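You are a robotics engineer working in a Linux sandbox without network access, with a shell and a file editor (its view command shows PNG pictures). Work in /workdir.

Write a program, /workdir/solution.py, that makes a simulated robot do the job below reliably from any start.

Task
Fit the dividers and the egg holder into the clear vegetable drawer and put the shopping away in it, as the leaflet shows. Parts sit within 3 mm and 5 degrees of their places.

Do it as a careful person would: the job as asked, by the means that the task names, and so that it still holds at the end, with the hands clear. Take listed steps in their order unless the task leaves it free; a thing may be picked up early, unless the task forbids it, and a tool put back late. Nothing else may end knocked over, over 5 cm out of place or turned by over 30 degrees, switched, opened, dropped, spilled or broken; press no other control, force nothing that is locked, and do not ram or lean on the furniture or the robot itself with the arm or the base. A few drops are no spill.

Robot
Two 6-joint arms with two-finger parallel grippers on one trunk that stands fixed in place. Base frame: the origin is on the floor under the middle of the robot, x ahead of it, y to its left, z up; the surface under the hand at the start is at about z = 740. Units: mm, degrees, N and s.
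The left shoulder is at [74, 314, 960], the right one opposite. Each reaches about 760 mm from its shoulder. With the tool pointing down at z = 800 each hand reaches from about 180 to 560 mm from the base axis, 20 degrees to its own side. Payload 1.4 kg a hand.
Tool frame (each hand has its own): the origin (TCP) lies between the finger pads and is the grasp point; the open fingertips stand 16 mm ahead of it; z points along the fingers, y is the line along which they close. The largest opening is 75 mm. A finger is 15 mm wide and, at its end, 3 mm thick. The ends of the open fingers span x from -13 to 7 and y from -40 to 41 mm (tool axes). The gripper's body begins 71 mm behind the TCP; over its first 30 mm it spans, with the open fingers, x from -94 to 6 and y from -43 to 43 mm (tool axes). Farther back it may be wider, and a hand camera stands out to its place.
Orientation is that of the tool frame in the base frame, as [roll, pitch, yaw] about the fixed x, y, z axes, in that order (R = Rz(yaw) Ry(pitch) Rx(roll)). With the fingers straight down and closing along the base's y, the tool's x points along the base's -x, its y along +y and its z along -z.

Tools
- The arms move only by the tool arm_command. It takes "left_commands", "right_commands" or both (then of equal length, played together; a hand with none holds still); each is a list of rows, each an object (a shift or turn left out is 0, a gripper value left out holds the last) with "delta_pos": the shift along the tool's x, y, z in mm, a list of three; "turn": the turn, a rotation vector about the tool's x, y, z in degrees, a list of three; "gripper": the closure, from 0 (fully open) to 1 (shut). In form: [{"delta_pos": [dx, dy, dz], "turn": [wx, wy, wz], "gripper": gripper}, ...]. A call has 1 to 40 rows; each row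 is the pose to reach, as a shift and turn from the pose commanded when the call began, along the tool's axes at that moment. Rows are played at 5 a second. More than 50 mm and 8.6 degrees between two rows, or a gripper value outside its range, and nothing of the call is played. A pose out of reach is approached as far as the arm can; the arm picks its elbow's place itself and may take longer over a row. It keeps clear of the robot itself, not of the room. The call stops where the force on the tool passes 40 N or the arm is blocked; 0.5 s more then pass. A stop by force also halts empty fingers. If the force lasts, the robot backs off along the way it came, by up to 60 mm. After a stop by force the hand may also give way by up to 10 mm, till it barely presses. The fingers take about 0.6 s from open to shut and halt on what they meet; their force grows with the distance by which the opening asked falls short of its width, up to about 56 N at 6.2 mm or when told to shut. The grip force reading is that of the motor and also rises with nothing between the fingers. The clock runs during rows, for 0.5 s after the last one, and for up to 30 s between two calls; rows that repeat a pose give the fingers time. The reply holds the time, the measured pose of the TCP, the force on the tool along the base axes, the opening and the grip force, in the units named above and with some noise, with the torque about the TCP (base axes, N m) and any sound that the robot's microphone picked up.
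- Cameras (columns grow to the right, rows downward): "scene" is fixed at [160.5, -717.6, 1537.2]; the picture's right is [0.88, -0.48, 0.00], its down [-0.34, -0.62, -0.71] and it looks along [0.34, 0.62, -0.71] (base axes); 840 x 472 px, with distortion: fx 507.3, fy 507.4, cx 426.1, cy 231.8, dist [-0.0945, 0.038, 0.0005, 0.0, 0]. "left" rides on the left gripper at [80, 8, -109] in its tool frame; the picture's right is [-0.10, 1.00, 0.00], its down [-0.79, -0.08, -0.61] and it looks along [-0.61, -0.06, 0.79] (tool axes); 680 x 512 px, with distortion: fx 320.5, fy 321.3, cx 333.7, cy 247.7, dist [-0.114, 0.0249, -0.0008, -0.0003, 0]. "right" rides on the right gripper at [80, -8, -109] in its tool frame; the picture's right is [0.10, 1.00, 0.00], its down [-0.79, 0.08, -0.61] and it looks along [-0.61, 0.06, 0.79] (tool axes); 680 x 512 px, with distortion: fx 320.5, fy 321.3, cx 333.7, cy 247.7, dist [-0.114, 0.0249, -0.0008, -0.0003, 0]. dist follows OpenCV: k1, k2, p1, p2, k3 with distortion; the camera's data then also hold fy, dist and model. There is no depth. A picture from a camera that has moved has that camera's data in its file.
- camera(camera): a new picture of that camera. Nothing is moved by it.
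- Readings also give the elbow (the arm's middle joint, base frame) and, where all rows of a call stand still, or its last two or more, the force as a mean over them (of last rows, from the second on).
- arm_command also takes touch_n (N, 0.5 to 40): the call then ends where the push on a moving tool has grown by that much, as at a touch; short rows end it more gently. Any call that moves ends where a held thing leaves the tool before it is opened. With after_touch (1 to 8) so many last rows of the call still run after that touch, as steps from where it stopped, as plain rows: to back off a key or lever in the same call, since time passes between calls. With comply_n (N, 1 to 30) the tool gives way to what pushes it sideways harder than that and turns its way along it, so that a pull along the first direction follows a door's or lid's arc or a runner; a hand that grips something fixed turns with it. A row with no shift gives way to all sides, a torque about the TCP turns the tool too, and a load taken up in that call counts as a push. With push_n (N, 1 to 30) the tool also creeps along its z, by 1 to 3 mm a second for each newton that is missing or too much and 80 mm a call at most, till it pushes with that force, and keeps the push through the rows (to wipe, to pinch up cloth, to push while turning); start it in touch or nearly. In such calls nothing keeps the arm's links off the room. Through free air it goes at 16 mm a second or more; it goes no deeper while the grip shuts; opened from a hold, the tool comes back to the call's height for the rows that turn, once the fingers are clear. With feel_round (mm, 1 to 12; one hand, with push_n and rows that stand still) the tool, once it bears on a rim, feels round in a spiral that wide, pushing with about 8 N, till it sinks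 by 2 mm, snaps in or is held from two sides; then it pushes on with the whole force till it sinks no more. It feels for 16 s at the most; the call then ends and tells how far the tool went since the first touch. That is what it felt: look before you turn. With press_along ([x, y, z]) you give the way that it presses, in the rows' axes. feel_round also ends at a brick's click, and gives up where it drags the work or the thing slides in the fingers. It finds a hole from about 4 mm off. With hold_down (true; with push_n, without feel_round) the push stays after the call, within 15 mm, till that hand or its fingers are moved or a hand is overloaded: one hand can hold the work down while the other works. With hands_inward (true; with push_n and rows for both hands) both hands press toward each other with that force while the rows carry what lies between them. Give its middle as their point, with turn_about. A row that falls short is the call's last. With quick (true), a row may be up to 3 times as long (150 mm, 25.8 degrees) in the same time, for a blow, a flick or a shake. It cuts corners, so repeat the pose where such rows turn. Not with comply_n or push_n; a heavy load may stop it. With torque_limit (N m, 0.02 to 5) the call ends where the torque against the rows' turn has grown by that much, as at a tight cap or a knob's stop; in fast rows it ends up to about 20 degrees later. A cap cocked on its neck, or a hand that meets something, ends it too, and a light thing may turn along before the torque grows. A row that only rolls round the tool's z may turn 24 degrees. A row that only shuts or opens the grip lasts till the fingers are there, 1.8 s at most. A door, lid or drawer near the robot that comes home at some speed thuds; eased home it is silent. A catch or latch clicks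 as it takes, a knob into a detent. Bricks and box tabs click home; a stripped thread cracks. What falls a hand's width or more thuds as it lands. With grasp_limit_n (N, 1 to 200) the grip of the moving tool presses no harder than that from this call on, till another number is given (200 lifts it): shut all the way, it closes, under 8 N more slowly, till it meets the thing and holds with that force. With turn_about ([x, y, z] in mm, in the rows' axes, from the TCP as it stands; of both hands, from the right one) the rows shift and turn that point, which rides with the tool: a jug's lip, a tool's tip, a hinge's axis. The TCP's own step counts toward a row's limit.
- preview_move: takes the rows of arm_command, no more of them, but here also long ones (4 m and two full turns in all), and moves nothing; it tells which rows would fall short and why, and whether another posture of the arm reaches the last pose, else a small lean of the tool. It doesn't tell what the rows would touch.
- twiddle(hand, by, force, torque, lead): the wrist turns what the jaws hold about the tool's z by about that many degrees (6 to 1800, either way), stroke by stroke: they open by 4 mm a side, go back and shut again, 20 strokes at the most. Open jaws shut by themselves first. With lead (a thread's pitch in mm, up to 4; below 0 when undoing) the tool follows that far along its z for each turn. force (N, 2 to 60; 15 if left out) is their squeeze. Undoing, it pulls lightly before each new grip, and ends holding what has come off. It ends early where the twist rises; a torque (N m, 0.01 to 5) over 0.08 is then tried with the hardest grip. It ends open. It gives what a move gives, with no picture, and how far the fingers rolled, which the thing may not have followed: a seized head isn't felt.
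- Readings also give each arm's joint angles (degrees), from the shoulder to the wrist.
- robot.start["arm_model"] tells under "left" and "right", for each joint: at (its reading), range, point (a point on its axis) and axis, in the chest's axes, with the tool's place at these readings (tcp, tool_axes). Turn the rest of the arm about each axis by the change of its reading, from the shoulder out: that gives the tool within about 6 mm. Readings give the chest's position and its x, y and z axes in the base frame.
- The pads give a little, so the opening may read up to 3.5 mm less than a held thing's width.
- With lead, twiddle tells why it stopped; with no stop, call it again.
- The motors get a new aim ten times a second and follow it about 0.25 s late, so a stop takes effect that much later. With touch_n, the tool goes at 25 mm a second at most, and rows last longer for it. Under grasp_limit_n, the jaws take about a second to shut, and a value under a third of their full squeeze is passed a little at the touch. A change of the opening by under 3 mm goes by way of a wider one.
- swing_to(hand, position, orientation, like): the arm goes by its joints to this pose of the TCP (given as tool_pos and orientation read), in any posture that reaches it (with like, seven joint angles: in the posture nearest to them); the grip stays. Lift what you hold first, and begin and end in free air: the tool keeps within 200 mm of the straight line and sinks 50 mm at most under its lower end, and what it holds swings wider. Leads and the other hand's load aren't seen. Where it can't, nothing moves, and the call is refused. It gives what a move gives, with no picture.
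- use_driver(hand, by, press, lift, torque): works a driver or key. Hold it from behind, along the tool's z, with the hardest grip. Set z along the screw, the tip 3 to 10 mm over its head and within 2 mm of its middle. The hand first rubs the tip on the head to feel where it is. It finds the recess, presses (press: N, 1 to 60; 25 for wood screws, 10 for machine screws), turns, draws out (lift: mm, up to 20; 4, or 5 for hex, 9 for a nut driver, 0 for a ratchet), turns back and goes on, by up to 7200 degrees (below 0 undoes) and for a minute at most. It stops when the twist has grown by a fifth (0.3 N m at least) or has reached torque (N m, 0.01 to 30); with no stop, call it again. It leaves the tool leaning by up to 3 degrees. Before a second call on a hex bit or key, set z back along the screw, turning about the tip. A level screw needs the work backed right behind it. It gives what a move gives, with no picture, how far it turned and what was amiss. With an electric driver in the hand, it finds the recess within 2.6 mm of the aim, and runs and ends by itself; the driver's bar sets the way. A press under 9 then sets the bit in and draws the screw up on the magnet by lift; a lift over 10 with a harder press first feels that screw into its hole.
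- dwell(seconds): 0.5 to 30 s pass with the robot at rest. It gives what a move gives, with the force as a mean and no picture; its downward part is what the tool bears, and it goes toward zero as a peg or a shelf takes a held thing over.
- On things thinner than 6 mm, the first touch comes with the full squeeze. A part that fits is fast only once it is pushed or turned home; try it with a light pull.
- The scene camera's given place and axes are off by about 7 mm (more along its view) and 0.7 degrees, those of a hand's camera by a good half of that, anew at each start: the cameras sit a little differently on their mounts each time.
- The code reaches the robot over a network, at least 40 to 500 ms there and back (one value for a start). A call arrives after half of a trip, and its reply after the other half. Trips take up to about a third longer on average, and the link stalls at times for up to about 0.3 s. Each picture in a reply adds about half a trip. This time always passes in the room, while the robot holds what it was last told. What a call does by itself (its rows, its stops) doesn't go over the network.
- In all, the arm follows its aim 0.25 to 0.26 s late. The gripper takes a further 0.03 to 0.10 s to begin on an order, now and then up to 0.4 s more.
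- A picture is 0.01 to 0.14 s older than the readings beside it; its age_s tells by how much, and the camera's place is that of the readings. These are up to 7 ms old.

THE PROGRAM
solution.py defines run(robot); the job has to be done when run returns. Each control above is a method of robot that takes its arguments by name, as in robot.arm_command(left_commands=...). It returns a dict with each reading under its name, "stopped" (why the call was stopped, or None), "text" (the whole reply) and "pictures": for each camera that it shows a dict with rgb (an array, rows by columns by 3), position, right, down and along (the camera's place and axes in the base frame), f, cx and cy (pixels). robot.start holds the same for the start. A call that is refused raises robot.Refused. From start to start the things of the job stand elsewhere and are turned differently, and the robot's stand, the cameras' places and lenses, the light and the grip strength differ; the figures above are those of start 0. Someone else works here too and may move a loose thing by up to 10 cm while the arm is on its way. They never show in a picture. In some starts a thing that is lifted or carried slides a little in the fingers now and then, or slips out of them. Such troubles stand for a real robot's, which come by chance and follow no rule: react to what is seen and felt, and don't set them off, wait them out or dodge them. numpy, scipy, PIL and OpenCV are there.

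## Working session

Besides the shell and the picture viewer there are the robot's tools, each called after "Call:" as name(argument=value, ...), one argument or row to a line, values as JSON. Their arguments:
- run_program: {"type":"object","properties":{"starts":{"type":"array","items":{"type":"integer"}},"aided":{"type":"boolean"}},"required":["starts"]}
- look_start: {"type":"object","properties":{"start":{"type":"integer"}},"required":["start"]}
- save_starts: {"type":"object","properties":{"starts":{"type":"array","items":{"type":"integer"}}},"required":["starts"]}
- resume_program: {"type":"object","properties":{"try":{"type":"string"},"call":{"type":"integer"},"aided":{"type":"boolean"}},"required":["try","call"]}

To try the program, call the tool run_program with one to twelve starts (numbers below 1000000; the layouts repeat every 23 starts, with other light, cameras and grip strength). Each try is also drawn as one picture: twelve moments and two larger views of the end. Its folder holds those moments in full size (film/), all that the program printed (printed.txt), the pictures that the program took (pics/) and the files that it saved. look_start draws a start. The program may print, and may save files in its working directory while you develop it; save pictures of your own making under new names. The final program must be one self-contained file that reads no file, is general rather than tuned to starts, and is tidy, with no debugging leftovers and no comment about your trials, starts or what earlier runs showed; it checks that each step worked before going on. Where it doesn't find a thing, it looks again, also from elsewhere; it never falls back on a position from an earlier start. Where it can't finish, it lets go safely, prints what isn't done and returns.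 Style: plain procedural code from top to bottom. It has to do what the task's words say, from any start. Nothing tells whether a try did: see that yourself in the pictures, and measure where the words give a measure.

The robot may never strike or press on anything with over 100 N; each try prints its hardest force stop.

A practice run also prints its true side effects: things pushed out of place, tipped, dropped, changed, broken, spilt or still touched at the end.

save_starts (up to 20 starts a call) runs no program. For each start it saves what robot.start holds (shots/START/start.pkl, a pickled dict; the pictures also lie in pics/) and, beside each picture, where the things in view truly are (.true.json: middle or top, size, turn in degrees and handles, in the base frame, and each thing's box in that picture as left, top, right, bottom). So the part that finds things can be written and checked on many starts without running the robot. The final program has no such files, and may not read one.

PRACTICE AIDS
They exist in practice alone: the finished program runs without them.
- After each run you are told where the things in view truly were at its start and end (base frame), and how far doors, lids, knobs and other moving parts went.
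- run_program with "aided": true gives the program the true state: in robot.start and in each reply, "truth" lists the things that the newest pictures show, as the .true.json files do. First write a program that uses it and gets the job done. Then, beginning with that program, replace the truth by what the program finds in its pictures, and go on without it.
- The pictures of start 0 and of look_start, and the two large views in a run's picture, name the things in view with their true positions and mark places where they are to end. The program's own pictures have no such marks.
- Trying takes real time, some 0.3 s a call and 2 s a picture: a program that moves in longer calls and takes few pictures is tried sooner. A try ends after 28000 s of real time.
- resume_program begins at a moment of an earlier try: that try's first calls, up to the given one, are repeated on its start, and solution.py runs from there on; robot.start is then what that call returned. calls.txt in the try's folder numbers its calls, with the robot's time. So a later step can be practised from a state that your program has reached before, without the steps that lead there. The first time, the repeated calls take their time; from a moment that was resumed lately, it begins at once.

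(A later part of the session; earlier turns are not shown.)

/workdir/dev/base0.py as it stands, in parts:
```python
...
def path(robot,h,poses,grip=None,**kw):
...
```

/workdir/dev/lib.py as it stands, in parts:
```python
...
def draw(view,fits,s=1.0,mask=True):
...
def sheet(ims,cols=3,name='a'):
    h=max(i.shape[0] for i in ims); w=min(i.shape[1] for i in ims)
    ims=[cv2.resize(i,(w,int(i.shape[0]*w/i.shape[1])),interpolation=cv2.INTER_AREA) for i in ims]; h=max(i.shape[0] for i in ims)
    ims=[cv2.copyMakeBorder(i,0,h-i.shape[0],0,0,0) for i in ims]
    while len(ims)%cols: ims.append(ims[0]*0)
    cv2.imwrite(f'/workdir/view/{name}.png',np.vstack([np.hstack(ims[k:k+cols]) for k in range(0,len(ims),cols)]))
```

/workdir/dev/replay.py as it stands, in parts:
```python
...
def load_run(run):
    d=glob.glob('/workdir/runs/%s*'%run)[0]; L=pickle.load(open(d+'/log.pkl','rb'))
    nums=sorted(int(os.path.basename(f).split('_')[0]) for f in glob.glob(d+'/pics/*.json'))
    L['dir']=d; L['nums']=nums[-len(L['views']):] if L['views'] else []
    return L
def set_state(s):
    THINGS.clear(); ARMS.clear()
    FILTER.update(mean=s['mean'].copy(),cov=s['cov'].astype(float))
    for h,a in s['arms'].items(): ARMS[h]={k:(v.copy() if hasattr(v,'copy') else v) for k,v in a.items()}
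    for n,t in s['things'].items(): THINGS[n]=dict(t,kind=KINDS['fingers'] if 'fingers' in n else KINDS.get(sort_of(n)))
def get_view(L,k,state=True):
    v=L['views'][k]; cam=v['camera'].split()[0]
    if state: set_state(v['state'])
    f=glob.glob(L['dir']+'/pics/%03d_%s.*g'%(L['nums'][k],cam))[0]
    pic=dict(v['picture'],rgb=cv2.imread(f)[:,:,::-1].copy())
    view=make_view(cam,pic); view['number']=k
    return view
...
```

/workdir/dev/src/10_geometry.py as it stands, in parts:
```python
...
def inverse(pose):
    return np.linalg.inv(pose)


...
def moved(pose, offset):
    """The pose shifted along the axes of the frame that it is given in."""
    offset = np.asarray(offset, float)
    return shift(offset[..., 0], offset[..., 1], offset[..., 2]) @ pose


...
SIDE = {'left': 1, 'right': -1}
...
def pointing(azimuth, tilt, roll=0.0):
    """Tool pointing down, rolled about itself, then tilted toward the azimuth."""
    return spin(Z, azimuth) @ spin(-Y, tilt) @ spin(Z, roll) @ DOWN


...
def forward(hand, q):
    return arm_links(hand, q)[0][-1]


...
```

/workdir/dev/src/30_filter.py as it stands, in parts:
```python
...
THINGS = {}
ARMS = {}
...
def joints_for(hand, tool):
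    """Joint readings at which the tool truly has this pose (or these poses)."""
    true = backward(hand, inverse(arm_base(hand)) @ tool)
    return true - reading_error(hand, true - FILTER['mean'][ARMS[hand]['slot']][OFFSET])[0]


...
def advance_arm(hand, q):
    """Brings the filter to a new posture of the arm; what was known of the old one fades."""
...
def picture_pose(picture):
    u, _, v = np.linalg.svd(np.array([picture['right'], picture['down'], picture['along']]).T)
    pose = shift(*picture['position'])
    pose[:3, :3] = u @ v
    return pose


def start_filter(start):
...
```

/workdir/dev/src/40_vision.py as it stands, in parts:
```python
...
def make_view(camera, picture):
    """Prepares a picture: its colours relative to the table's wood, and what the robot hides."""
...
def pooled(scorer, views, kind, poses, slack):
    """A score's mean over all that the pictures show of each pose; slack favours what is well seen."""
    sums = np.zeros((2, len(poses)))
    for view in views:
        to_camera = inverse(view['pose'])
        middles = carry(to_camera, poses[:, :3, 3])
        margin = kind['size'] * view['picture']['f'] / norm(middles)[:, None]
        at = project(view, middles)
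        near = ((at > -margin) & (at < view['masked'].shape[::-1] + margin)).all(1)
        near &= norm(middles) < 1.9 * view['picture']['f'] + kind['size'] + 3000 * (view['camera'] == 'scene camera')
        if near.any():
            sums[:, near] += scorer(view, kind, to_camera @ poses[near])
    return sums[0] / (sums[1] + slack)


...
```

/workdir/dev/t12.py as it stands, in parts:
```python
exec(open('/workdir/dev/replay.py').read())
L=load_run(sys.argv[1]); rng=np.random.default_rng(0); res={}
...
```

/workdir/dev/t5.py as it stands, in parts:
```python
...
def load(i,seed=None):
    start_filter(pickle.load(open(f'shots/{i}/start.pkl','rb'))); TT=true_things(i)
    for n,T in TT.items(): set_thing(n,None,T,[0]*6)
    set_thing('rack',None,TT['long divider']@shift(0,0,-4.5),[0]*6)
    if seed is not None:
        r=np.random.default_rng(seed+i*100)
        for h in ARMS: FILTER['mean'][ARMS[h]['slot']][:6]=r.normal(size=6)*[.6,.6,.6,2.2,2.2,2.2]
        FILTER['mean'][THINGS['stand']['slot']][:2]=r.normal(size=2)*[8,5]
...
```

Call:
run_program(
  starts=[39,40,41,42,43,44,45],
  aided=true,
)

```text
start 39: the program ran to its end; ended at 61 s after 39 calls; force stops 0; side effects: none; picture: runs/018_start39/film.png
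truly, at the start (base frame, mm): vegetable drawer middle [494.0, -110.0, 782.0], turned -90.0 degrees; long divider middle [303.0, -96.0, 780.0], turned -86.0 degrees; cross divider middle [251.0, 36.0, 780.0], turned -86.0 degrees; cross divider middle [271.0, -234.0, 780.0], turned -86.0 degrees; short divider middle [261.0, -99.0, 780.0], turned -86.0 degrees; egg holder middle [385.0, 240.0, 765.0], turned 0.0 degrees; brown egg middle [635.0, 299.0, 768.0], turned 99.0 degrees; brown egg middle [375.0, 351.0, 768.0], turned 104.0 degrees; brown egg middle [514.0, 378.0, 768.0], turned 77.0 degrees; brown egg middle [560.0, 163.0, 779.0], turned -88.0 degrees; brown egg middle [665.0, 200.0, 768.0], turned -97.0 degrees; brown egg middle [416.0, 126.0, 768.0], turned 95.0 degrees; mandarin middle [399.0, -405.0, 760.0], turned -103.0 degrees; mandarin middle [716.0, -485.0, 760.0], turned -162.0 degrees; mandarin middle [541.0, -350.0, 760.0], turned 4.0 degrees; mandarin middle [574.0, -576.0, 760.0], turned 16.0 degrees
truly, at the end (base frame, mm): vegetable drawer middle [494.0, -110.0, 782.0], turned -90.0 degrees; long divider middle [303.0, -96.0, 780.0], turned -86.0 degrees; cross divider middle [271.0, -234.0, 780.0], turned -86.0 degrees; short divider middle [261.0, -99.0, 780.0], turned -86.0 degrees; egg holder middle [385.0, 240.0, 765.0], turned 0.0 degrees; brown egg middle [635.0, 299.0, 768.0], turned 99.0 degrees; brown egg middle [375.0, 351.0, 768.0], turned 104.0 degrees; brown egg middle [514.0, 378.0, 768.0], turned 77.0 degrees; brown egg middle [560.0, 163.0, 779.0], turned -88.0 degrees; brown egg middle [665.0, 200.0, 768.0], turned -97.0 degrees; brown egg middle [416.0, 126.0, 768.0], turned 95.0 degrees; mandarin middle [399.0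, -405.0, 760.0], turned -103.0 degrees; mandarin middle [716.0, -485.0, 760.0], turned -162.0 degrees; mandarin middle [541.0, -350.0, 760.0], turned 4.0 degrees; mandarin middle [574.0, -576.0, 760.0], turned 16.0 degrees; small rice cake pack middle [280.0, -374.0, 758.0], turned -100.0 degrees

start 40: the program ran to its end; ended at 66 s after 39 calls; force stops 0; side effects: none; picture: runs/018_start40/film.png
truly, at the start (base frame, mm): vegetable drawer middle [465.0, -144.0, 782.0], turned -88.0 degrees; long divider middle [289.0, -151.0, 780.0], turned -91.0 degrees; cross divider middle [248.0, -15.0, 780.0], turned -91.0 degrees; cross divider middle [245.0, -285.0, 780.0], turned -91.0 degrees; short divider middle [247.0, -150.0, 780.0], turned -91.0 degrees; egg holder middle [386.0, 185.0, 765.0], turned 2.0 degrees; brown egg middle [487.0, 125.0, 779.0], turned -90.0 degrees; brown egg middle [661.0, 136.0, 768.0], turned 3.0 degrees; brown egg middle [486.0, 352.0, 768.0], turned 11.0 degrees; brown egg middle [553.0, 125.0, 779.0], turned -90.0 degrees; brown egg middle [640.0, 317.0, 768.0], turned -169.0 degrees; brown egg middle [643.0, 203.0, 768.0], turned 87.0 degrees; mandarin middle [393.0, -394.0, 760.0], turned 179.0 degrees; mandarin middle [664.0, -544.0, 760.0], turned 15.0 degrees; mandarin middle [587.0, -426.0, 760.0], turned -1.0 degrees; mandarin middle [387.0, -636.0, 760.0], turned 161.0 degrees
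truly, at the end (base frame, mm): vegetable drawer middle [465.0, -144.0, 782.0], turned -88.0 degrees; long divider middle [289.0, -151.0, 780.0], turned -91.0 degrees; cross divider middle [248.0, -15.0, 780.0], turned -91.0 degrees; cross divider middle [245.0, -285.0, 780.0], turned -91.0 degrees; short divider middle [247.0, -150.0, 780.0], turned -91.0 degrees; egg holder middle [386.0, 185.0, 765.0], turned 2.0 degrees; brown egg middle [487.0, 125.0, 779.0], turned -90.0 degrees; brown egg middle [661.0, 136.0, 768.0], turned 3.0 degrees; brown egg middle [486.0, 352.0, 768.0], turned 11.0 degrees; brown egg middle [553.0, 125.0, 779.0], turned -90.0 degrees; brown egg middle [640.0, 317.0, 768.0], turned -169.0 degrees; brown egg middle [643.0, 203.0, 768.0], turned 87.0 degrees; mandarin middle [393.0, -394.0, 760.0], turned 179.0 degrees; mandarin middle [664.0, -544.0, 760.0], turned 15.0 degrees; mandarin middle [587.0, -426.0, 760.0], turned -1.0 degrees; mandarin middle [387.0, -636.0, 760.0], turned 161.0 degrees

start 41: the program ran to its end; ended at 72 s after 39 calls; force stops 0; side effects: none; picture: runs/018_start41/film.png
truly, at the start (base frame, mm): vegetable drawer middle [530.0, 28.0, 782.0], turned -91.0 degrees; long divider middle [349.0, 9.0, 780.0], turned -91.0 degrees; cross divider middle [309.0, 145.0, 780.0], turned -91.0 degrees; cross divider middle [304.0, -125.0, 780.0], turned -91.0 degrees; short divider middle [307.0, 10.0, 780.0], turned -91.0 degrees; egg holder middle [450.0, 352.0, 765.0], turned 2.0 degrees; brown egg middle [552.0, 274.0, 779.0], turned -90.0 degrees; brown egg middle [521.0, 484.0, 768.0], turned 47.0 degrees; brown egg middle [552.0, 406.0, 779.0], turned -90.0 degrees; brown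 egg middle [640.0, 499.0, 768.0], turned 100.0 degrees; brown egg middle [704.0, 254.0, 768.0], turned -168.0 degrees; brown egg middle [717.0, 361.0, 768.0], turned -52.0 degrees; mandarin middle [523.0, -395.0, 760.0], turned -61.0 degrees; mandarin middle [669.0, -331.0, 760.0], turned -1.0 degrees; mandarin middle [518.0, -246.0, 760.0], turned 1.0 degrees; mandarin middle [650.0, -503.0, 760.0], turned -57.0 degrees
truly, at the end (base frame, mm): vegetable drawer middle [530.0, 28.0, 782.0], turned -91.0 degrees; long divider middle [349.0, 9.0, 780.0], turned -91.0 degrees; cross divider middle [309.0, 145.0, 780.0], turned -91.0 degrees; cross divider middle [304.0, -125.0, 780.0], turned -91.0 degrees; short divider middle [307.0, 10.0, 780.0], turned -91.0 degrees; egg holder middle [450.0, 352.0, 765.0], turned 2.0 degrees; brown egg middle [552.0, 274.0, 779.0], turned -90.0 degrees; brown egg middle [521.0, 484.0, 768.0], turned 47.0 degrees; brown egg middle [552.0, 406.0, 779.0], turned -90.0 degrees; brown egg middle [640.0, 499.0, 768.0], turned 100.0 degrees; brown egg middle [704.0, 254.0, 768.0], turned -168.0 degrees; brown egg middle [717.0, 361.0, 768.0], turned -52.0 degrees; mandarin middle [523.0, -395.0, 760.0], turned -61.0 degrees; mandarin middle [669.0, -331.0, 760.0], turned -1.0 degrees; mandarin middle [518.0, -246.0, 760.0], turned 1.0 degrees; mandarin middle [650.0, -503.0, 760.0], turned -57.0 degrees

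start 42: the program ran to its end; ended at 70 s after 39 calls; force stops 0; side effects: none; picture: runs/018_start42/film.png
truly, at the start (base frame, mm): vegetable drawer middle [512.0, 53.0, 782.0], turned -90.0 degrees; long divider middle [347.0, 37.0, 780.0], turned -90.0 degrees; cross divider middle [304.0, 171.0, 780.0], turned -90.0 degrees; cross divider middle [306.0, -99.0, 780.0], turned -90.0 degrees; short divider middle [305.0, 36.0, 780.0], turned -90.0 degrees; egg holder middle [436.0, 381.0, 765.0], turned -3.0 degrees; brown egg middle [551.0, 321.0, 779.0], turned -88.0 degrees; brown egg middle [664.0, 535.0, 768.0], turned 36.0 degrees; brown egg middle [451.0, 522.0, 768.0], turned 18.0 degrees; brown egg middle [617.0, 323.0, 779.0], turned -88.0 degrees; brown egg middle [691.0, 321.0, 768.0], turned 54.0 degrees; brown egg middle [703.0, 455.0, 768.0], turned -142.0 degrees; mandarin middle [651.0, -498.0, 760.0], turned -158.0 degrees; mandarin middle [539.0, -385.0, 760.0], turned -174.0 degrees; mandarin middle [517.0, -233.0, 760.0], turned -11.0 degrees; mandarin middle [645.0, -222.0, 760.0], turned -87.0 degrees
truly, at the end (base frame, mm): vegetable drawer middle [512.0, 53.0, 782.0], turned -90.0 degrees; long divider middle [347.0, 37.0, 780.0], turned -90.0 degrees; cross divider middle [304.0, 171.0, 780.0], turned -90.0 degrees; cross divider middle [306.0, -99.0, 780.0], turned -90.0 degrees; short divider middle [305.0, 36.0, 780.0], turned -90.0 degrees; egg holder middle [436.0, 381.0, 765.0], turned -3.0 degrees; brown egg middle [551.0, 321.0, 779.0], turned -88.0 degrees; brown egg middle [664.0, 535.0, 768.0], turned 36.0 degrees; brown egg middle [451.0, 522.0, 768.0], turned 18.0 degrees; brown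 egg middle [617.0, 323.0, 779.0], turned -88.0 degrees; brown egg middle [691.0, 321.0, 768.0], turned 54.0 degrees; brown egg middle [703.0, 455.0, 768.0], turned -142.0 degrees; mandarin middle [651.0, -498.0, 760.0], turned -158.0 degrees; mandarin middle [539.0, -385.0, 760.0], turned -174.0 degrees; mandarin middle [517.0, -233.0, 760.0], turned -11.0 degrees; mandarin middle [645.0, -222.0, 760.0], turned -87.0 degrees

start 43: the program ran to its end; ended at 63 s after 39 calls; force stops 0; side effects: none; picture: runs/018_start43/film.png
truly, at the start (base frame, mm): vegetable drawer middle [540.0, -145.0, 782.0], turned -87.0 degrees; long divider middle [359.0, -179.0, 780.0], turned -88.0 degrees; cross divider middle [312.0, -46.0, 780.0], turned -88.0 degrees; cross divider middle [322.0, -315.0, 780.0], turned -88.0 degrees; short divider middle [317.0, -180.0, 780.0], turned -88.0 degrees; egg holder middle [418.0, 163.0, 765.0], turned 0.0 degrees; brown egg middle [693.0, 169.0, 768.0], turned 73.0 degrees; brown egg middle [668.0, 342.0, 768.0], turned 158.0 degrees; brown egg middle [467.0, 340.0, 768.0], turned -176.0 degrees; brown egg middle [608.0, 101.0, 779.0], turned -89.0 degrees; brown egg middle [699.0, 242.0, 768.0], turned -65.0 degrees; brown egg middle [555.0, 349.0, 768.0], turned -161.0 degrees; mandarin middle [549.0, -641.0, 760.0], turned -15.0 degrees; mandarin middle [666.0, -607.0, 760.0], turned 110.0 degrees; mandarin middle [534.0, -424.0, 760.0], turned 101.0 degrees; mandarin middle [779.0, -456.0, 760.0], turned -103.0 degrees
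truly, at the end (base frame, mm): vegetable drawer middle [540.0, -145.0, 782.0], turned -87.0 degrees; long divider middle [359.0, -179.0, 780.0], turned -88.0 degrees; cross divider middle [322.0, -315.0, 780.0], turned -88.0 degrees; egg holder middle [418.0, 163.0, 765.0], turned 0.0 degrees; brown egg middle [693.0, 169.0, 768.0], turned 73.0 degrees; brown egg middle [668.0, 342.0, 768.0], turned 158.0 degrees; brown egg middle [608.0, 101.0, 779.0], turned -89.0 degrees; brown egg middle [699.0, 242.0, 768.0], turned -65.0 degrees; brown egg middle [555.0, 349.0, 768.0], turned -161.0 degrees; mandarin middle [549.0, -641.0, 760.0], turned -15.0 degrees; mandarin middle [666.0, -607.0, 760.0], turned 110.0 degrees; mandarin middle [534.0, -424.0, 760.0], turned 101.0 degrees; mandarin middle [779.0, -456.0, 760.0], turned -103.0 degrees; small rice cake pack middle [359.0, -441.0, 758.0], turned -93.0 degrees; yoghurt drink bottle middle [363.0, -510.0, 776.0], turned 6.0 degrees; small rice cake pack middle [370.0, -595.0, 758.0], turned -94.0 degrees

start 44: the program ran to its end; ended at 76 s after 39 calls; force stops 0; side effects: none; picture: runs/018_start44/film.png
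truly, at the start (base frame, mm): vegetable drawer middle [537.0, 56.0, 782.0], turned -87.0 degrees; long divider middle [361.0, 53.0, 780.0], turned -93.0 degrees; cross divider middle [326.0, 190.0, 780.0], turned -93.0 degrees; cross divider middle [312.0, -79.0, 780.0], turned -93.0 degrees; short divider middle [319.0, 55.0, 780.0], turned -93.0 degrees; egg holder middle [436.0, 529.0, 765.0], turned -169.0 degrees; brown egg middle [549.0, 309.0, 779.0], turned -91.0 degrees; brown egg middle [689.0, 313.0, 768.0], turned -170.0 degrees; brown egg middle [445.0, 348.0, 768.0], turned -64.0 degrees; brown egg middle [610.0, 532.0, 768.0], turned 104.0 degrees; brown egg middle [694.0, 461.0, 768.0], turned 174.0 degrees; brown egg middle [617.0, 440.0, 779.0], turned -91.0 degrees; mandarin middle [662.0, -197.0, 760.0], turned 5.0 degrees; mandarin middle [581.0, -243.0, 760.0], turned -77.0 degrees; mandarin middle [731.0, -317.0, 760.0], turned -170.0 degrees; mandarin middle [276.0, -223.0, 760.0], turned 171.0 degrees
truly, at the end (base frame, mm): vegetable drawer middle [537.0, 56.0, 782.0], turned -87.0 degrees; long divider middle [361.0, 53.0, 780.0], turned -93.0 degrees; cross divider middle [326.0, 190.0, 780.0], turned -93.0 degrees; cross divider middle [312.0, -79.0, 780.0], turned -93.0 degrees; short divider middle [319.0, 55.0, 780.0], turned -93.0 degrees; egg holder middle [436.0, 529.0, 765.0], turned -169.0 degrees; brown egg middle [549.0, 309.0, 779.0], turned -91.0 degrees; brown egg middle [689.0, 313.0, 768.0], turned -170.0 degrees; brown egg middle [445.0, 348.0, 768.0], turned -64.0 degrees; brown egg middle [610.0, 532.0, 768.0], turned 104.0 degrees; brown egg middle [694.0, 461.0, 768.0], turned 174.0 degrees; brown egg middle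 [617.0, 440.0, 779.0], turned -91.0 degrees; mandarin middle [662.0, -197.0, 760.0], turned 5.0 degrees; mandarin middle [581.0, -243.0, 760.0], turned -77.0 degrees; mandarin middle [731.0, -317.0, 760.0], turned -170.0 degrees; mandarin middle [276.0, -223.0, 760.0], turned 171.0 degrees

start 45: the program ran to its end; ended at 68 s after 39 calls; force stops 0; side effects: none; picture: runs/018_start45/film.png
truly, at the start (base frame, mm): vegetable drawer middle [552.0, 8.0, 782.0], turned -83.0 degrees; long divider middle [347.0, -7.0, 780.0], turned -90.0 degrees; cross divider middle [305.0, 128.0, 780.0], turned -90.0 degrees; cross divider middle [305.0, -142.0, 780.0], turned -90.0 degrees; short divider middle [305.0, -7.0, 780.0], turned -90.0 degrees; egg holder middle [413.0, 314.0, 765.0], turned -3.0 degrees; brown egg middle [536.0, 275.0, 779.0], turned -91.0 degrees; brown egg middle [600.0, 493.0, 768.0], turned 36.0 degrees; brown egg middle [426.0, 455.0, 768.0], turned 137.0 degrees; brown egg middle [712.0, 266.0, 768.0], turned 53.0 degrees; brown egg middle [603.0, 340.0, 779.0], turned -91.0 degrees; brown egg middle [531.0, 488.0, 768.0], turned -179.0 degrees; mandarin middle [472.0, -393.0, 760.0], turned -15.0 degrees; mandarin middle [793.0, -273.0, 760.0], turned 46.0 degrees; mandarin middle [583.0, -268.0, 760.0], turned -46.0 degrees; mandarin middle [704.0, -274.0, 760.0], turned -85.0 degrees
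truly, at the end (base frame, mm): vegetable drawer middle [552.0, 8.0, 782.0], turned -83.0 degrees; long divider middle [347.0, -7.0, 780.0], turned -90.0 degrees; cross divider middle [305.0, 128.0, 780.0], turned -90.0 degrees; cross divider middle [305.0, -142.0, 780.0], turned -90.0 degrees; short divider middle [305.0, -7.0, 780.0], turned -90.0 degrees; egg holder middle [413.0, 314.0, 765.0], turned -3.0 degrees; brown egg middle [536.0, 275.0, 779.0], turned -91.0 degrees; brown egg middle [600.0, 493.0, 768.0], turned 36.0 degrees; brown egg middle [426.0, 455.0, 768.0], turned 137.0 degrees; brown egg middle [712.0, 266.0, 768.0], turned 53.0 degrees; brown egg middle [603.0, 340.0, 779.0], turned -91.0 degrees; brown egg middle [531.0, 488.0, 768.0], turned -179.0 degrees; mandarin middle [472.0, -393.0, 760.0], turned -15.0 degrees; mandarin middle [793.0, -273.0, 760.0], turned 46.0 degrees; mandarin middle [583.0, -268.0, 760.0], turned -46.0 degrees; mandarin middle [704.0, -274.0, 760.0], turned -85.0 degrees
```

```bash
cd /workdir; for s in 0 2 3; do echo == $s; grep -n -A400 -m1 '^bottle . to' runs/016_start$s/debug.txt | cut -c1-210 | head -45; done
```

```text
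== 0
348:bottle 1 to drawer right cost 2.9 [2.6 0.  0. ] grasp [-5.    0.88 71.77] tilt 35 call 403
349-  strays {'mandarin 3': np.float64(0.48)}
350-  v122 r: bot1=0.91/1.5/60
351-   at grasp, miss [ 1.46  1.6   0.47 -0.08  0.32 -0.2 ] opening 49.8
352-   gripped 34.4 miss [ 2.36  0.72  1.6  -0.21  0.34 -0.17]
353-SETBACK the fingers did not close on the bottle 1
354-  strays {'mandarin 3': np.float64(0.55)}
355-bottle 1 0.75(600,-420,0) 0.08(560,-405,0)
356-  v123 r: bot1=0.93/0.5/45
357-bottle 2 to drawer right cost 2.9 [2.6 0.  0. ] grasp [-0.88  5.   71.77] tilt 35 call 417
358-  v124 r: bot2=0.92/1.3/62
359-   at grasp, miss [ 0.59 -0.49 -0.23  0.24  0.04 -0.02] opening 49.6
360-   gripped 32.6 miss [ 1.54 -1.01  0.68  0.17  0.06  0.13]
361-SETBACK the fingers did not close on the bottle 2
362-  strays {'long divider': np.float64(0.66)}
363-bottle 2 0.69(325,-345,0)
364-  v125 r: bot2=0.87/0.4/44
365-bottle 1 to drawer right cost 2.9 [2.6 0.  0. ] grasp [-5.    0.88 71.77] tilt 35 call 429
366-  v126 r: bot1=0.91/1.5/59
367-   at grasp, miss [ 0.61 -1.25 -0.52  0.16  0.1   0.12] opening 49.6
368-   gripped 34.0 miss [ 1.5  -0.49  0.86 -0.05  0.2   0.01]
369-SETBACK the fingers did not close on the bottle 1
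370-bottle 1 0.76(600,-420,0)
371-  v127 r: bot1=0.94/0.3/43
372-bottle 2 to drawer right cost 2.9 [2.6 0.  0. ] grasp [-0.88  5.   71.77] tilt 35 call 440
373-  v128 r: bot2=0.94/1.0/61
374-   at grasp, miss [ 0.4  -0.34  0.49  0.22  0.03 -0.12] opening 50.0
375-   gripped 33.6 miss [ 1.04 -1.37  1.63  0.18  0.03 -0.23]
376-SETBACK the fingers did not close on the bottle 2
377-bottle 2 0.69(325,-345,0) 0.07(290,-335,0)
378-  v129 r: bot2=0.86/0.5/43
379-bottle 1 to drawer right cost 2.9 [2.6 0.  0. ] grasp [-5.    0.88 71.77] tilt 35 call 451
380-  v130 r: bot1=0.89/1.8/61
381-   at grasp, miss [ 1.33 -1.49  0.25  0.24  0.22  0.15] opening 49.6
382-   gripped 34.8 miss [ 2.95 -0.19  1.42  0.06  0.35  0.02]
383-SETBACK the fingers did not close on the bottle 1
384-   call 459 t 1064.0 stopped in row 9 (right hand): the held thing left the tool; the commanded pose is now the measured one []
385-Traceback (most recent call last):
386-  File "solution.py", line 1910, in run
387-    _run(robot)
388-    ~~~~^^^^^^^
389-  File "solution.py", line 1876, in run
390-    park(robot, hand)
391-    ~~~~^^^^^^^^^^^^^
392-  File "solution.py", line 1495, in park
== 2
324:bottle 1 to drawer right cost 2.2 [0.4 0.8 0.8] grasp [-2.37  1.37 42.73] tilt 30 call 371
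325-  v118 r: bot1=0.91/1.4/62
326-   at grasp, miss [-1.75  1.46 -0.7  -0.15 -0.29 -0.24] opening 62.0
327-   gripped 37.4 miss [ 1.78  1.07  2.46 -0.03  0.25  0.27]
328-  v119 r: drar=0.77/1.5/112 !man3=0.29/1.2/16 bot1=0.58/1.1/41
329-   slid [-0.15 -0.15  0.55  0.55  0.3  -0.16] doubt [0.73 0.47 0.38 0.8  1.36 0.59]
330-  strays {'bottle 1': np.float64(0.23)}
331-  v120 r: drar=0.72/0.5/81 !man3=0.12/0.3/9 bot1=0.60/1.9/20
332-   stage 22 off [-9.54  6.6  -8.73 -8.05  5.61  1.89] doubt [3.3  1.93 0.62 1.7  2.83 1.16]
333-  v121 r: drar=0.53/2.2/87 !bot1=0.27/0.4/21
334-   stage 22 off [-1.52  0.56 -0.23 -1.52  0.53  0.18] doubt [3.37 1.98 0.76 1.75 2.92 1.16]
335-   at release, miss [-8.55  1.37 -1.23 -0.21 -1.39  0.14]
336-SETBACK there is no room to put the bottle 1 down
337-  strays {'bottle 1': np.float64(0.43)}
338-  v122 r: bot1=0.50/1.6/44
339-   slid [ -1.24  -0.04  -2.51   0.59 -15.79  -0.2 ] doubt [1.32 0.66 0.51 1.11 1.97 1.52]
340-  v123 r: bot1=0.75/2.3/41
341-   slid [ 2.02  0.05 -1.53 -0.56 -0.15  0.  ] doubt [1.28 0.61 0.51 0.85 1.49 1.51]
342-  v124 r: bot1=0.76/1.5/39
343-   stage 22 off [-1.75  0.07  0.2  -1.75  0.09 -0.37] doubt [1.44 0.65 0.43 0.7  1.2  1.49]
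344-   at release, miss [-0.16  0.37 -0.19 -0.03 -0.12  0.09]
345-bottle 2 to drawer right cost 2.9 [2.8 0.1 0. ] grasp [-5.06  1.84 71.31] tilt 40 call 393
346-  v125 r: bot2=0.90/0.7/63
347-   at grasp, miss [ 0.79  0.87  0.89 -0.02  0.07  0.06] opening 50.3
348-   gripped 34.3 miss [ 2.85  1.07  2.56  0.03  0.1  -0.03]
349-SETBACK the fingers did not close on the bottle 2
350-bottle 2 0.74(650,-535,0) 0.10(550,-575,0) 0.15(600,-515,0)
351-  v126 r: bot2=0.92/0.3/45
352-bottle 1 to drawer right cost 2.3 [0.6 0.  0.8] grasp [-2.41  1.39 42.49] tilt 35 call 405
353-  v127 r: bot1=0.90/0.8/59
354-   at grasp, miss [ 1.88 -0.99  0.78  0.13  0.36  0.02] opening 62.4
355-   gripped 37.4 miss [ 2.35 -0.57  2.1   0.06  0.09  0.12]
356-  v128 r: drar=0.76/1.6/109 !man3=0.25/1.6/14 bot1=0.57/2.3/40
357-   slid [-1.36  0.03  3.14 -0.    1.83  0.01] doubt [0.93 0.56 0.4  0.81 1.39 0.6 ]
358-  v129 r: drar=0.65/1.2/81 bot1=0.64/0.9/21
359-   stage 22 off [-2.12  1.64 -3.18 -2.1   1.48 -1.91] doubt [1.05 0.64 0.37 0.79 1.35 0.61]
360-  v130 r: drar=0.66/0.8/81 bot1=0.58/0.5/21
361-   stage 22 off [-0.79  0.89 -0.08 -0.79  0.87  0.21] doubt [1.14 0.7  0.37 0.78 1.31 0.61]
362-   at release, miss [-1.95  0.67 -1.06 -0.16 -0.17  0.16]
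363-  v131 r: drar=0.75/0.4/118 !man3=0.09/0.1/10 bot1=0.67/1.5/32
364-   ends [ 1.75 -1.34  0.93  0.    0.03  0.07] in drawer [ 87.7  -92.9    3.93] True
365-bottle 2 to drawer right cost 2.9 [2.8 0.  0. ] grasp [-5.06  1.84 71.31] tilt 40 call 422
366-  v132 r: bot2=0.90/0.7/61
367-   at grasp, miss [ 1.9  -0.87  0.78  0.01  0.01  0.16] opening 50.3
368-   gripped 33.5 miss [ 2.33 -0.44  2.18  0.14 -0.09  0.14]
== 3
309:bottle 1 to drawer right cost 3.2 [3.1 0.1 0. ] grasp [-5.79  1.02 70.32] tilt 50 call 346
310-  v116 r: bot1=0.84/2.1/56
311-   at grasp, miss [-0.48 -0.4  -1.07 -0.15  0.03  0.06] opening 49.8
312-   gripped 33.0 miss [ 2.33 -0.23  0.92 -0.1   0.04 -0.09]
313-SETBACK the fingers did not close on the bottle 1
314-bottle 1 0.72(720,-420,0) 0.09(665,-410,0)
315-  v117 r: bot1=0.90/0.9/45
316-bottle 2 to drawer right cost 1.0 [0.3 0.  0.3] grasp [-2.62  0.46 42.97] tilt 25 call 360
317-  v118 r: drar=0.68/4.1/61 bot2=0.84/2.1/63
318-   at grasp, miss [-0.07 -0.08  0.21  0.11 -0.16 -0.07] opening 61.9
319-   gripped 37.4 miss [ 2.02  0.32  1.2  -0.13  0.15  0.16]
320-  v119 r: drar=0.75/1.1/115 bot2=0.70/0.7/42
321-   slid [ 0.45  0.   -0.31  0.05  1.42 -0.02] doubt [0.67 0.34 0.37 0.47 1.42 0.57]
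322-  v120 r: drar=0.74/0.5/80 !man2=0.21/1.0/11 bot2=0.45/0.3/22
323-   stage 22 off [-1.17  0.12 -0.78 -1.17  0.15 -0.38] doubt [0.91 0.36 0.33 0.45 1.36 0.57]
324-   at release, miss [ 0.43 -0.09  0.89  0.23  0.4   0.1 ]
325-  v121 r: drar=0.76/0.7/117 !man2=0.37/0.4/17 bot2=0.68/0.6/37
326-   ends [ 0.11 -0.37  0.49 -0.06  0.    0.01] in drawer [ 80.73 -93.3    3.49] True
327-bottle 1 to drawer right cost 3.2 [3.1 0.1 0. ] grasp [-5.79  1.02 70.32] tilt 50 call 377
328-  v122 r: bot1=0.87/1.6/47
329-   at grasp, miss [ 3.19 -0.6   2.14  0.18  0.36  0.25] opening 49.8
330-   gripped 37.0 miss [ 7.53 -0.26  3.22 -0.07  0.86  0.19]
331-SETBACK the fingers did not close on the bottle 1
332-bottle 1 0.73(725,-425,0) 0.09(665,-410,0)
333-  v123 r: bot1=0.89/0.6/49
334-bottle 1 to drawer right cost 3.2 [3.1 0.1 0. ] grasp [-5.79  1.02 70.32] tilt 50 call 388
335-  v124 r: bot1=0.89/1.2/51
336-   at grasp, miss [ 2.45  0.29  1.16 -0.    0.24 -0.1 ] opening 50.0
337-   gripped 34.0 miss [ 3.29 -0.76  2.26 -0.15  0.24  0.01]
338-SETBACK the fingers did not close on the bottle 1
339-bottle 1 0.72(725,-425,0) 0.07(665,-410,0)
340-  v125 r: bot1=0.90/0.6/44
341-bottle 1 to drawer right cost 3.2 [3.1 0.1 0. ] grasp [-5.79  1.02 70.32] tilt 50 call 399
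342-  v126 r: bot1=0.90/1.0/51
343-   at grasp, miss [ 2.78 -0.67  0.82 -0.1   0.44  0.08] opening 50.0
344-   gripped 36.8 miss [ 7.69 -0.08  2.68 -0.1   0.68  0.07]
345-SETBACK the fingers did not close on the bottle 1
346-bottle 1 0.72(725,-425,0) 0.07(665,-410,0)
347-  v127 r: bot1=0.89/0.7/46
348-bottle 1 to drawer right cost 3.2 [3.1 0.1 0. ] grasp [-5.79  1.02 70.32] tilt 50 call 411
349-  v128 r: bot1=0.92/0.9/54
350-   at grasp, miss [ 1.94 -0.03  0.12 -0.04  0.34  0.13] opening 49.8
351-   gripped 32.8 miss [ 1.89 -1.07  1.95  0.06 -0.04 -0.16]
352-SETBACK the fingers did not close on the bottle 1
353-   call 420 t 958.2 stopped in row 6 (right hand): the held thing left the tool; the commanded pose is now the measured one []
```

```bash
cd /workdir
ls runs/016_start4 runs/016_start4/pics | head -30; cat runs/016_start4/pics/$(ls runs/016_start4/pics | grep json | head -2 | tail -1); ls runs/018_start39/pics | head -50 | tr '\n' ' '; cat dev/truth.py; ls shots/4 shots/4/pics; nproc; free -m
```

```text
runs/016_start4:
calls.txt
debug.txt
film
film.png
pics
printed.txt
solution.py

runs/016_start4/pics:
000_left.json
000_left.png
000_right.json
000_right.png
000_scene.json
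000_scene.png
006_scene.json
006_scene.png
008_left.json
008_left.png
011_left.json
011_left.png
013_left.json
013_left.png
016_left.json
016_left.png
018_left.json
018_left.png
021_left.json
021_left.png
{"position": [206.9, -427.1, 1111.8], "right": [-0.0961, 0.9953, -0.0103], "down": [0.7902, 0.0826, 0.6072], "along": [0.6053, 0.0502, -0.7944], "f": 320.5, "cx": 333.7, "cy": 247.7, "fy": 321.3, "dist": [-0.114, 0.0249, -0.0008, -0.0003, 0], "model": "radial", "age_s": 0.022}000_left.json 000_left.png 000_right.json 000_right.png 000_scene.json 000_scene.png 006_scene.json 006_scene.png 008_left.json 008_left.png 011_left.json 011_left.png 013_left.json 013_left.png 015_left.json 015_left.png 018_left.json 018_left.png 021_left.json 021_left.png 023_left.json 023_left.png 025_left.json 025_left.png 029_right.json 029_right.png 032_right.json 032_right.png 034_right.json 034_right.png 036_right.json 036_right.png 039_right.json 039_right.png 042_right.json 042_right.png 044_right.json 044_right.png 046_right.json 046_right.png import json,pickle,numpy as np
def truth(i):
    T=[]
    for c in ('scene','left','right'):
        for t in json.load(open(f'/workdir/shots/{i}/pics/000_{c}.true.json'))['things']:
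            if not any(u['name']==t['name'] and u['centre']==t['centre'] for u in T): T.append(t)
    return T
if __name__=='__main__':
  for i in range(23):
    s=pickle.load(open(f'shots/{i}/start.pkl','rb'))
    print(i,'cam',s['pictures']['scene']['position'],s['pictures']['scene']['f'],s['pictures']['scene']['rgb'].shape,'L',s['left_tool_pos'],'R',s['right_tool_pos'],s['chest position'])
    T=truth(i)
    for n in sorted(set(t['name'] for t in T)):
        print('    ',n,' | '.join('%d,%d,%d y%d'%(*t['centre'],t['yaw']) for t in T if t['name']==n),[t['size'] for t in T if t['name']==n][0])
shots/4:
pics
start.pkl

shots/4/pics:
000_left.json
000_left.png
000_left.true.json
000_right.json
000_right.png
000_right.true.json
000_scene.json
000_scene.png
000_scene.true.json
2
               total        used        free      shared  buff/cache   available
Mem:            3984         332        3381          13         493        3651
Swap:              0           0           0
```

```bash
cd /workdir; cat > dev/sets.py <<'E'
exec(open('/workdir/dev/replay.py').read().split("if __name__")[0])
import json
SETS={}
for d in sorted(glob.glob('/workdir/runs/01[678]_start*')):
    SETS[int(d.split('start')[1])]=d
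def load_set(n):
    """returns overview views, sweep views with the filter at its start"""
    d=SETS[n]
    if os.path.exists(d+'/log.pkl'):
        L=load_run(os.path.basename(d)+'$'*0) if len(glob.glob(d+'*'))==1 else None
    else: L=None
    js=sorted(glob.glob(d+'/pics/*.json'))
    if os.path.exists(d+'/log.pkl'):
        L=pickle.load(open(d+'/log.pkl','rb')); L['dir']=d
        nums=sorted(int(os.path.basename(f).split('_')[0]) for f in js); L['nums']=nums[-len(L['views']):]
        set_state(L['views'][0]['state'])
        for t in THINGS.values(): t.pop('wood',None)
        views=[]
        for k in range(17):
            for h,a in L['views'][k]['state']['arms'].items(): ARMS[h].update(joints=a['joints'].copy(),aim=a['aim'].copy(),opening=a['opening'])
            views.append(get_view(L,k,False))
    else:
        start=pickle.load(open('/workdir/shots/%d/start.pkl'%n,'rb')); start_filter(start)
        parks={h:joints_for(h,moved(pointing(70.0*SIDE[h],15.0),(150,560*SIDE[h],1020))) for h in ARMS}
        js=[f for f in js if not os.path.basename(f).startswith('000')][:17]; views=[]
        for f in js:
            cam=os.path.basename(f).split('_')[1].split('.')[0]
            pic=json.load(open(f)); pic['rgb']=cv2.imread(f.replace('.json','.png'))[:,:,::-1].copy()
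            for h in ARMS: ARMS[h].update(joints=parks[h],aim=forward(h,parks[h]))
            if cam in ARMS: ARMS[cam]['aim']=picture_pose(pic)@inverse(THINGS[cam+' camera']['base'])
            views.append(make_view(cam,pic)); views[-1]['number']=len(views)-1
    for h in ARMS: advance_arm(h,joints_for(h,moved(pointing(70.0*SIDE[h],15.0),(150,560*SIDE[h],1020))))
    return views[:1],views[1:]
E
cat > /tmp/a.py <<'E'
exec(open('/workdir/dev/sets.py').read())
ims=[]
for n in sorted(SETS):
    o,v=load_set(n)
    print(n,[np.round(THINGS[c+' camera'].get('wood',[np.zeros(3)])[0],2) for c in ('scene','left','right')], THINGS['scene camera']['base'][:3,3])
    im=o[0]['picture']['rgb'][:,:,::-1].copy(); cv2.putText(im,str(n),(5,40),0,1.3,(0,255,255),3); ims.append(cv2.resize(im,None,fx=.45,fy=.45,interpolation=cv2.INTER_AREA))
sheet(ims,4)
E
python3 /tmp/a.py
```

```text
0 [array([4.12, 0.57, 0.01], dtype=float32), array([4.33, 0.61, 0.02], dtype=float32), array([4.08, 0.65, 0.  ], dtype=float32)] [ 160.5 -717.6 1537.2]
2 [array([4.39, 0.62, 0.03], dtype=float32), array([4.34, 0.62, 0.05], dtype=float32), array([4.29, 0.63, 0.05], dtype=float32)] [  47.2 -836.9 1498.1]
3 [array([4.26, 0.6 , 0.04], dtype=float32), array([4.43, 0.57, 0.04], dtype=float32), array([4.24, 0.57, 0.06], dtype=float32)] [  -5.2  681.7 2039.9]
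4 [array([4.32, 0.6 , 0.01], dtype=float32), array([4.44, 0.56, 0.01], dtype=float32), array([4.18, 0.58, 0.  ], dtype=float32)] [ 173.1  893.3 1456. ]
5 [array([4.34, 0.6 , 0.05], dtype=float32), array([4.39, 0.7 , 0.05], dtype=float32), array([4.15, 0.69, 0.05], dtype=float32)] [   45.7 -1172.9  1755.4]
6 [array([ 4.21,  0.51, -0.  ], dtype=float32), array([4.24, 0.57, 0.  ], dtype=float32), array([ 4.27,  0.52, -0.  ], dtype=float32)] [ 270.2 -802.7 1749.8]
7 [array([4.44, 0.63, 0.01], dtype=float32), array([4.19, 0.6 , 0.02], dtype=float32), array([4.1 , 0.58, 0.03], dtype=float32)] [-487.8 -999.8 2236.2]
9 [array([4.06, 0.58, 0.04], dtype=float32), array([4.1 , 0.54, 0.02], dtype=float32), array([4.11, 0.58, 0.04], dtype=float32)] [ 110.4  759.  1455.1]
24 [array([4.25, 0.66, 0.05], dtype=float32), array([4.31, 0.65, 0.05], dtype=float32), array([4.29, 0.69, 0.05], dtype=float32)] [  -63.  -1174.2  1711.6]
31 [array([4.25, 0.67, 0.04], dtype=float32), array([4.05, 0.75, 0.04], dtype=float32), array([4.1 , 0.8 , 0.04], dtype=float32)] [ 276.8 -571.1 1740.5]
33 [array([4.35, 0.44, 0.01], dtype=float32), array([4.49, 0.57, 0.01], dtype=float32), array([4.28, 0.56, 0.04], dtype=float32)] [  170.9 -1317.3  1599.1]
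34 [array([4.21, 0.57, 0.  ], dtype=float32), array([4.33, 0.59, 0.01], dtype=float32), array([4.24, 0.6 , 0.  ], dtype=float32)] [ -14.5  676.2 2022.7]
35 [array([4.06, 0.72, 0.03], dtype=float32), array([4.14, 0.69, 0.03], dtype=float32), array([4.05, 0.68, 0.04], dtype=float32)] [  76.6  750.9 2006.6]
36 [array([4.15, 0.68, 0.01], dtype=float32), array([4.3 , 0.7 , 0.01], dtype=float32), array([4.26, 0.64, 0.01], dtype=float32)] [-273.7  866.2 2339.2]
37 [array([4.21, 0.74, 0.01], dtype=float32), array([4.16, 0.67, 0.02], dtype=float32), array([4.22, 0.59, 0.  ], dtype=float32)] [ -72.7 1541.5 1779.4]
38 [array([4.16, 0.57, 0.03], dtype=float32), array([4.26, 0.6 , 0.04], dtype=float32), array([4.2 , 0.6 , 0.04], dtype=float32)] [ -43.9 -750.7 2091.6]
39 [array([4.09, 0.56, 0.04], dtype=float32), array([4.2 , 0.59, 0.04], dtype=float32), array([4.16, 0.55, 0.05], dtype=float32)] [   84.6 -1263.1  1596.3]
40 [array([4.12, 0.46, 0.03], dtype=float32), array([4.19, 0.53, 0.03], dtype=float32), array([4.23, 0.55, 0.02], dtype=float32)] [  145.9 -1010.8  1431.4]
41 [array([4.06, 0.67, 0.04], dtype=float32), array([4.18, 0.69, 0.03], dtype=float32), array([4.19, 0.61, 0.04], dtype=float32)] [-145.7  583.4 2078.9]
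42 [array([4.32, 0.51, 0.03], dtype=float32), array([4.39, 0.56, 0.03], dtype=float32), array([4.44, 0.6 , 0.02], dtype=float32)] [  199.  -1031.6  1885.9]
43 [array([4.13, 0.55, 0.04], dtype=float32), array([4.15, 0.53, 0.03], dtype=float32), array([4.14, 0.65, 0.03], dtype=float32)] [  38.1 -909.2 1485.5]
44 [array([4.29, 0.53, 0.04], dtype=float32), array([4.25, 0.61, 0.03], dtype=float32), array([4.23, 0.61, 0.03], dtype=float32)] [ -70.  -872.  2337.2]
45 [array([4.18, 0.56, 0.  ], dtype=float32), array([4.17, 0.56, 0.02], dtype=float32), array([4.15, 0.52, 0.02], dtype=float32)] [-213.6  973.2 2262.7]
```

View /workdir/view/a.png

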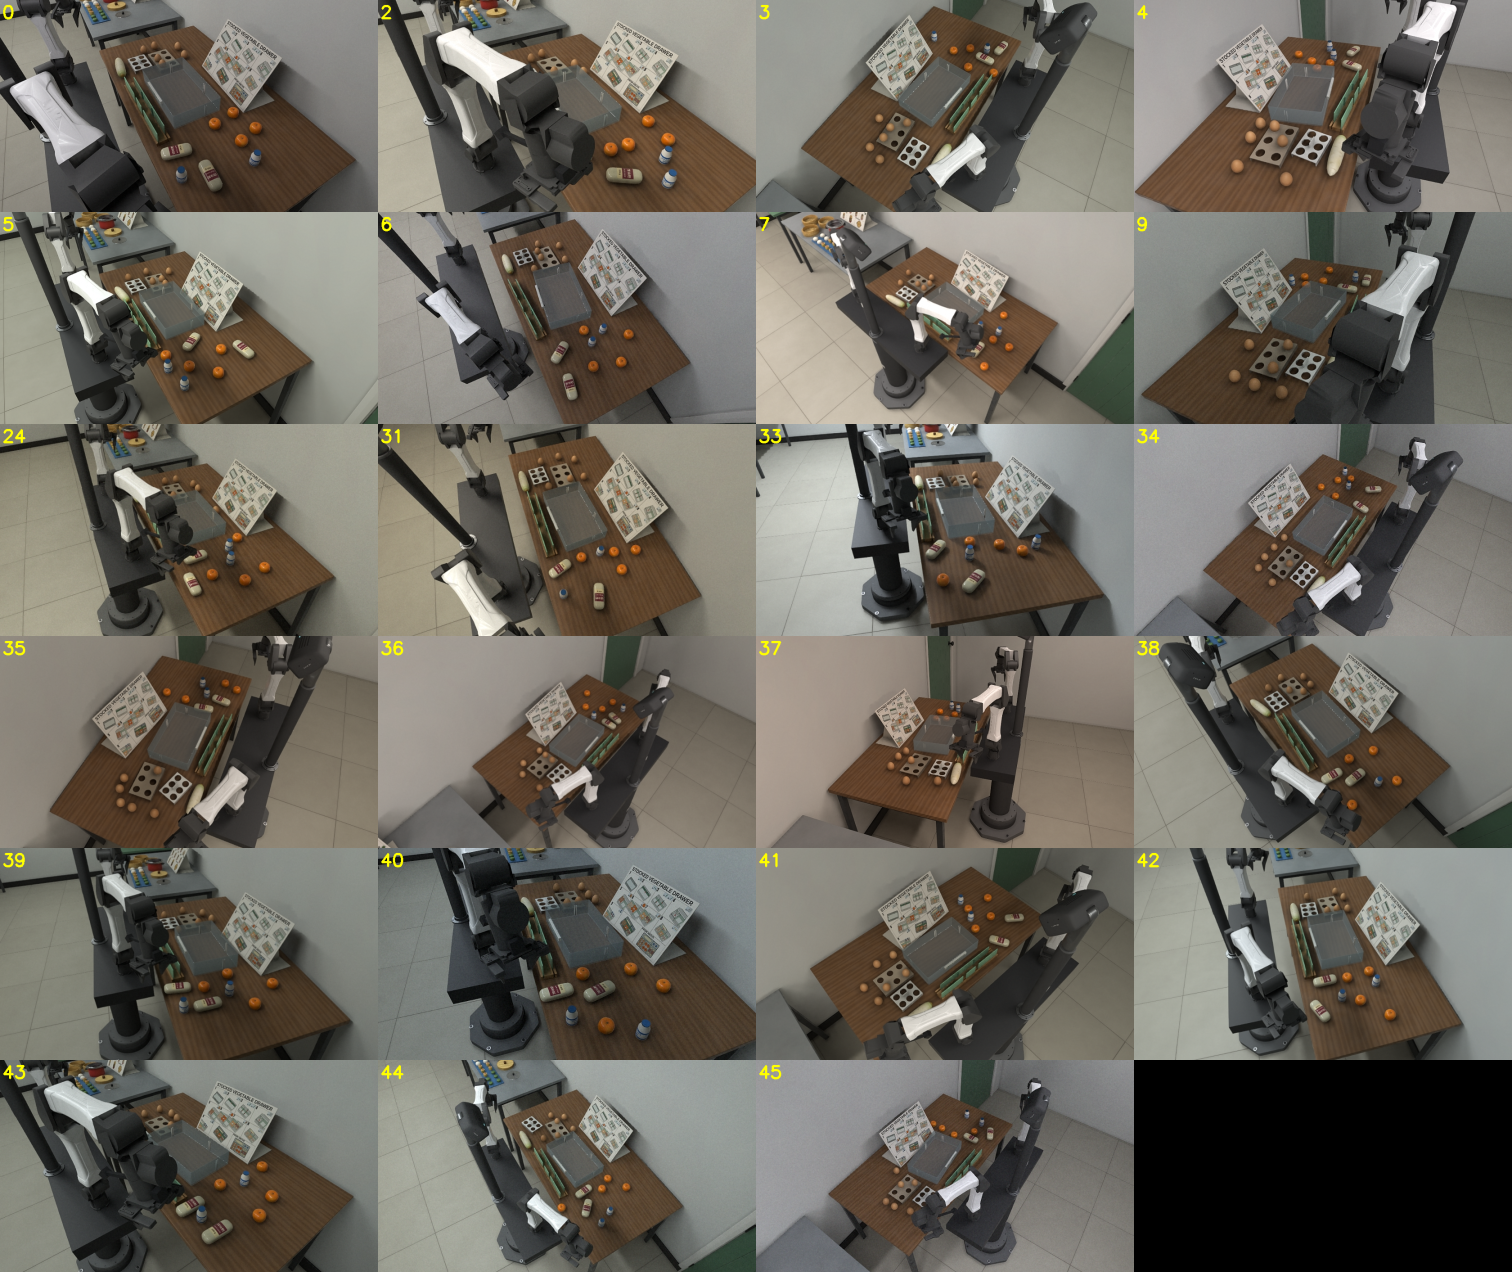

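```bash
cd /workdir; cat > /tmp/a.py <<'E'
exec(open('/workdir/dev/sets.py').read())
ims=[]
for n in map(int,sys.argv[1].split(',')):
    o,v=load_set(n)
    for k in map(int,sys.argv[2].split(',')):
        im=draw(v[k],{},.55,False); cv2.putText(im,'%d/%d'%(n,k),(5,20),0,.6,(0,255,255),2); ims.append(im)
sheet(ims,4)
E
python3 /tmp/a.py 4 0,1,2,3,4,5,6,7,8,9,10,11,12,13,14,15
```

```text
(no output)
```

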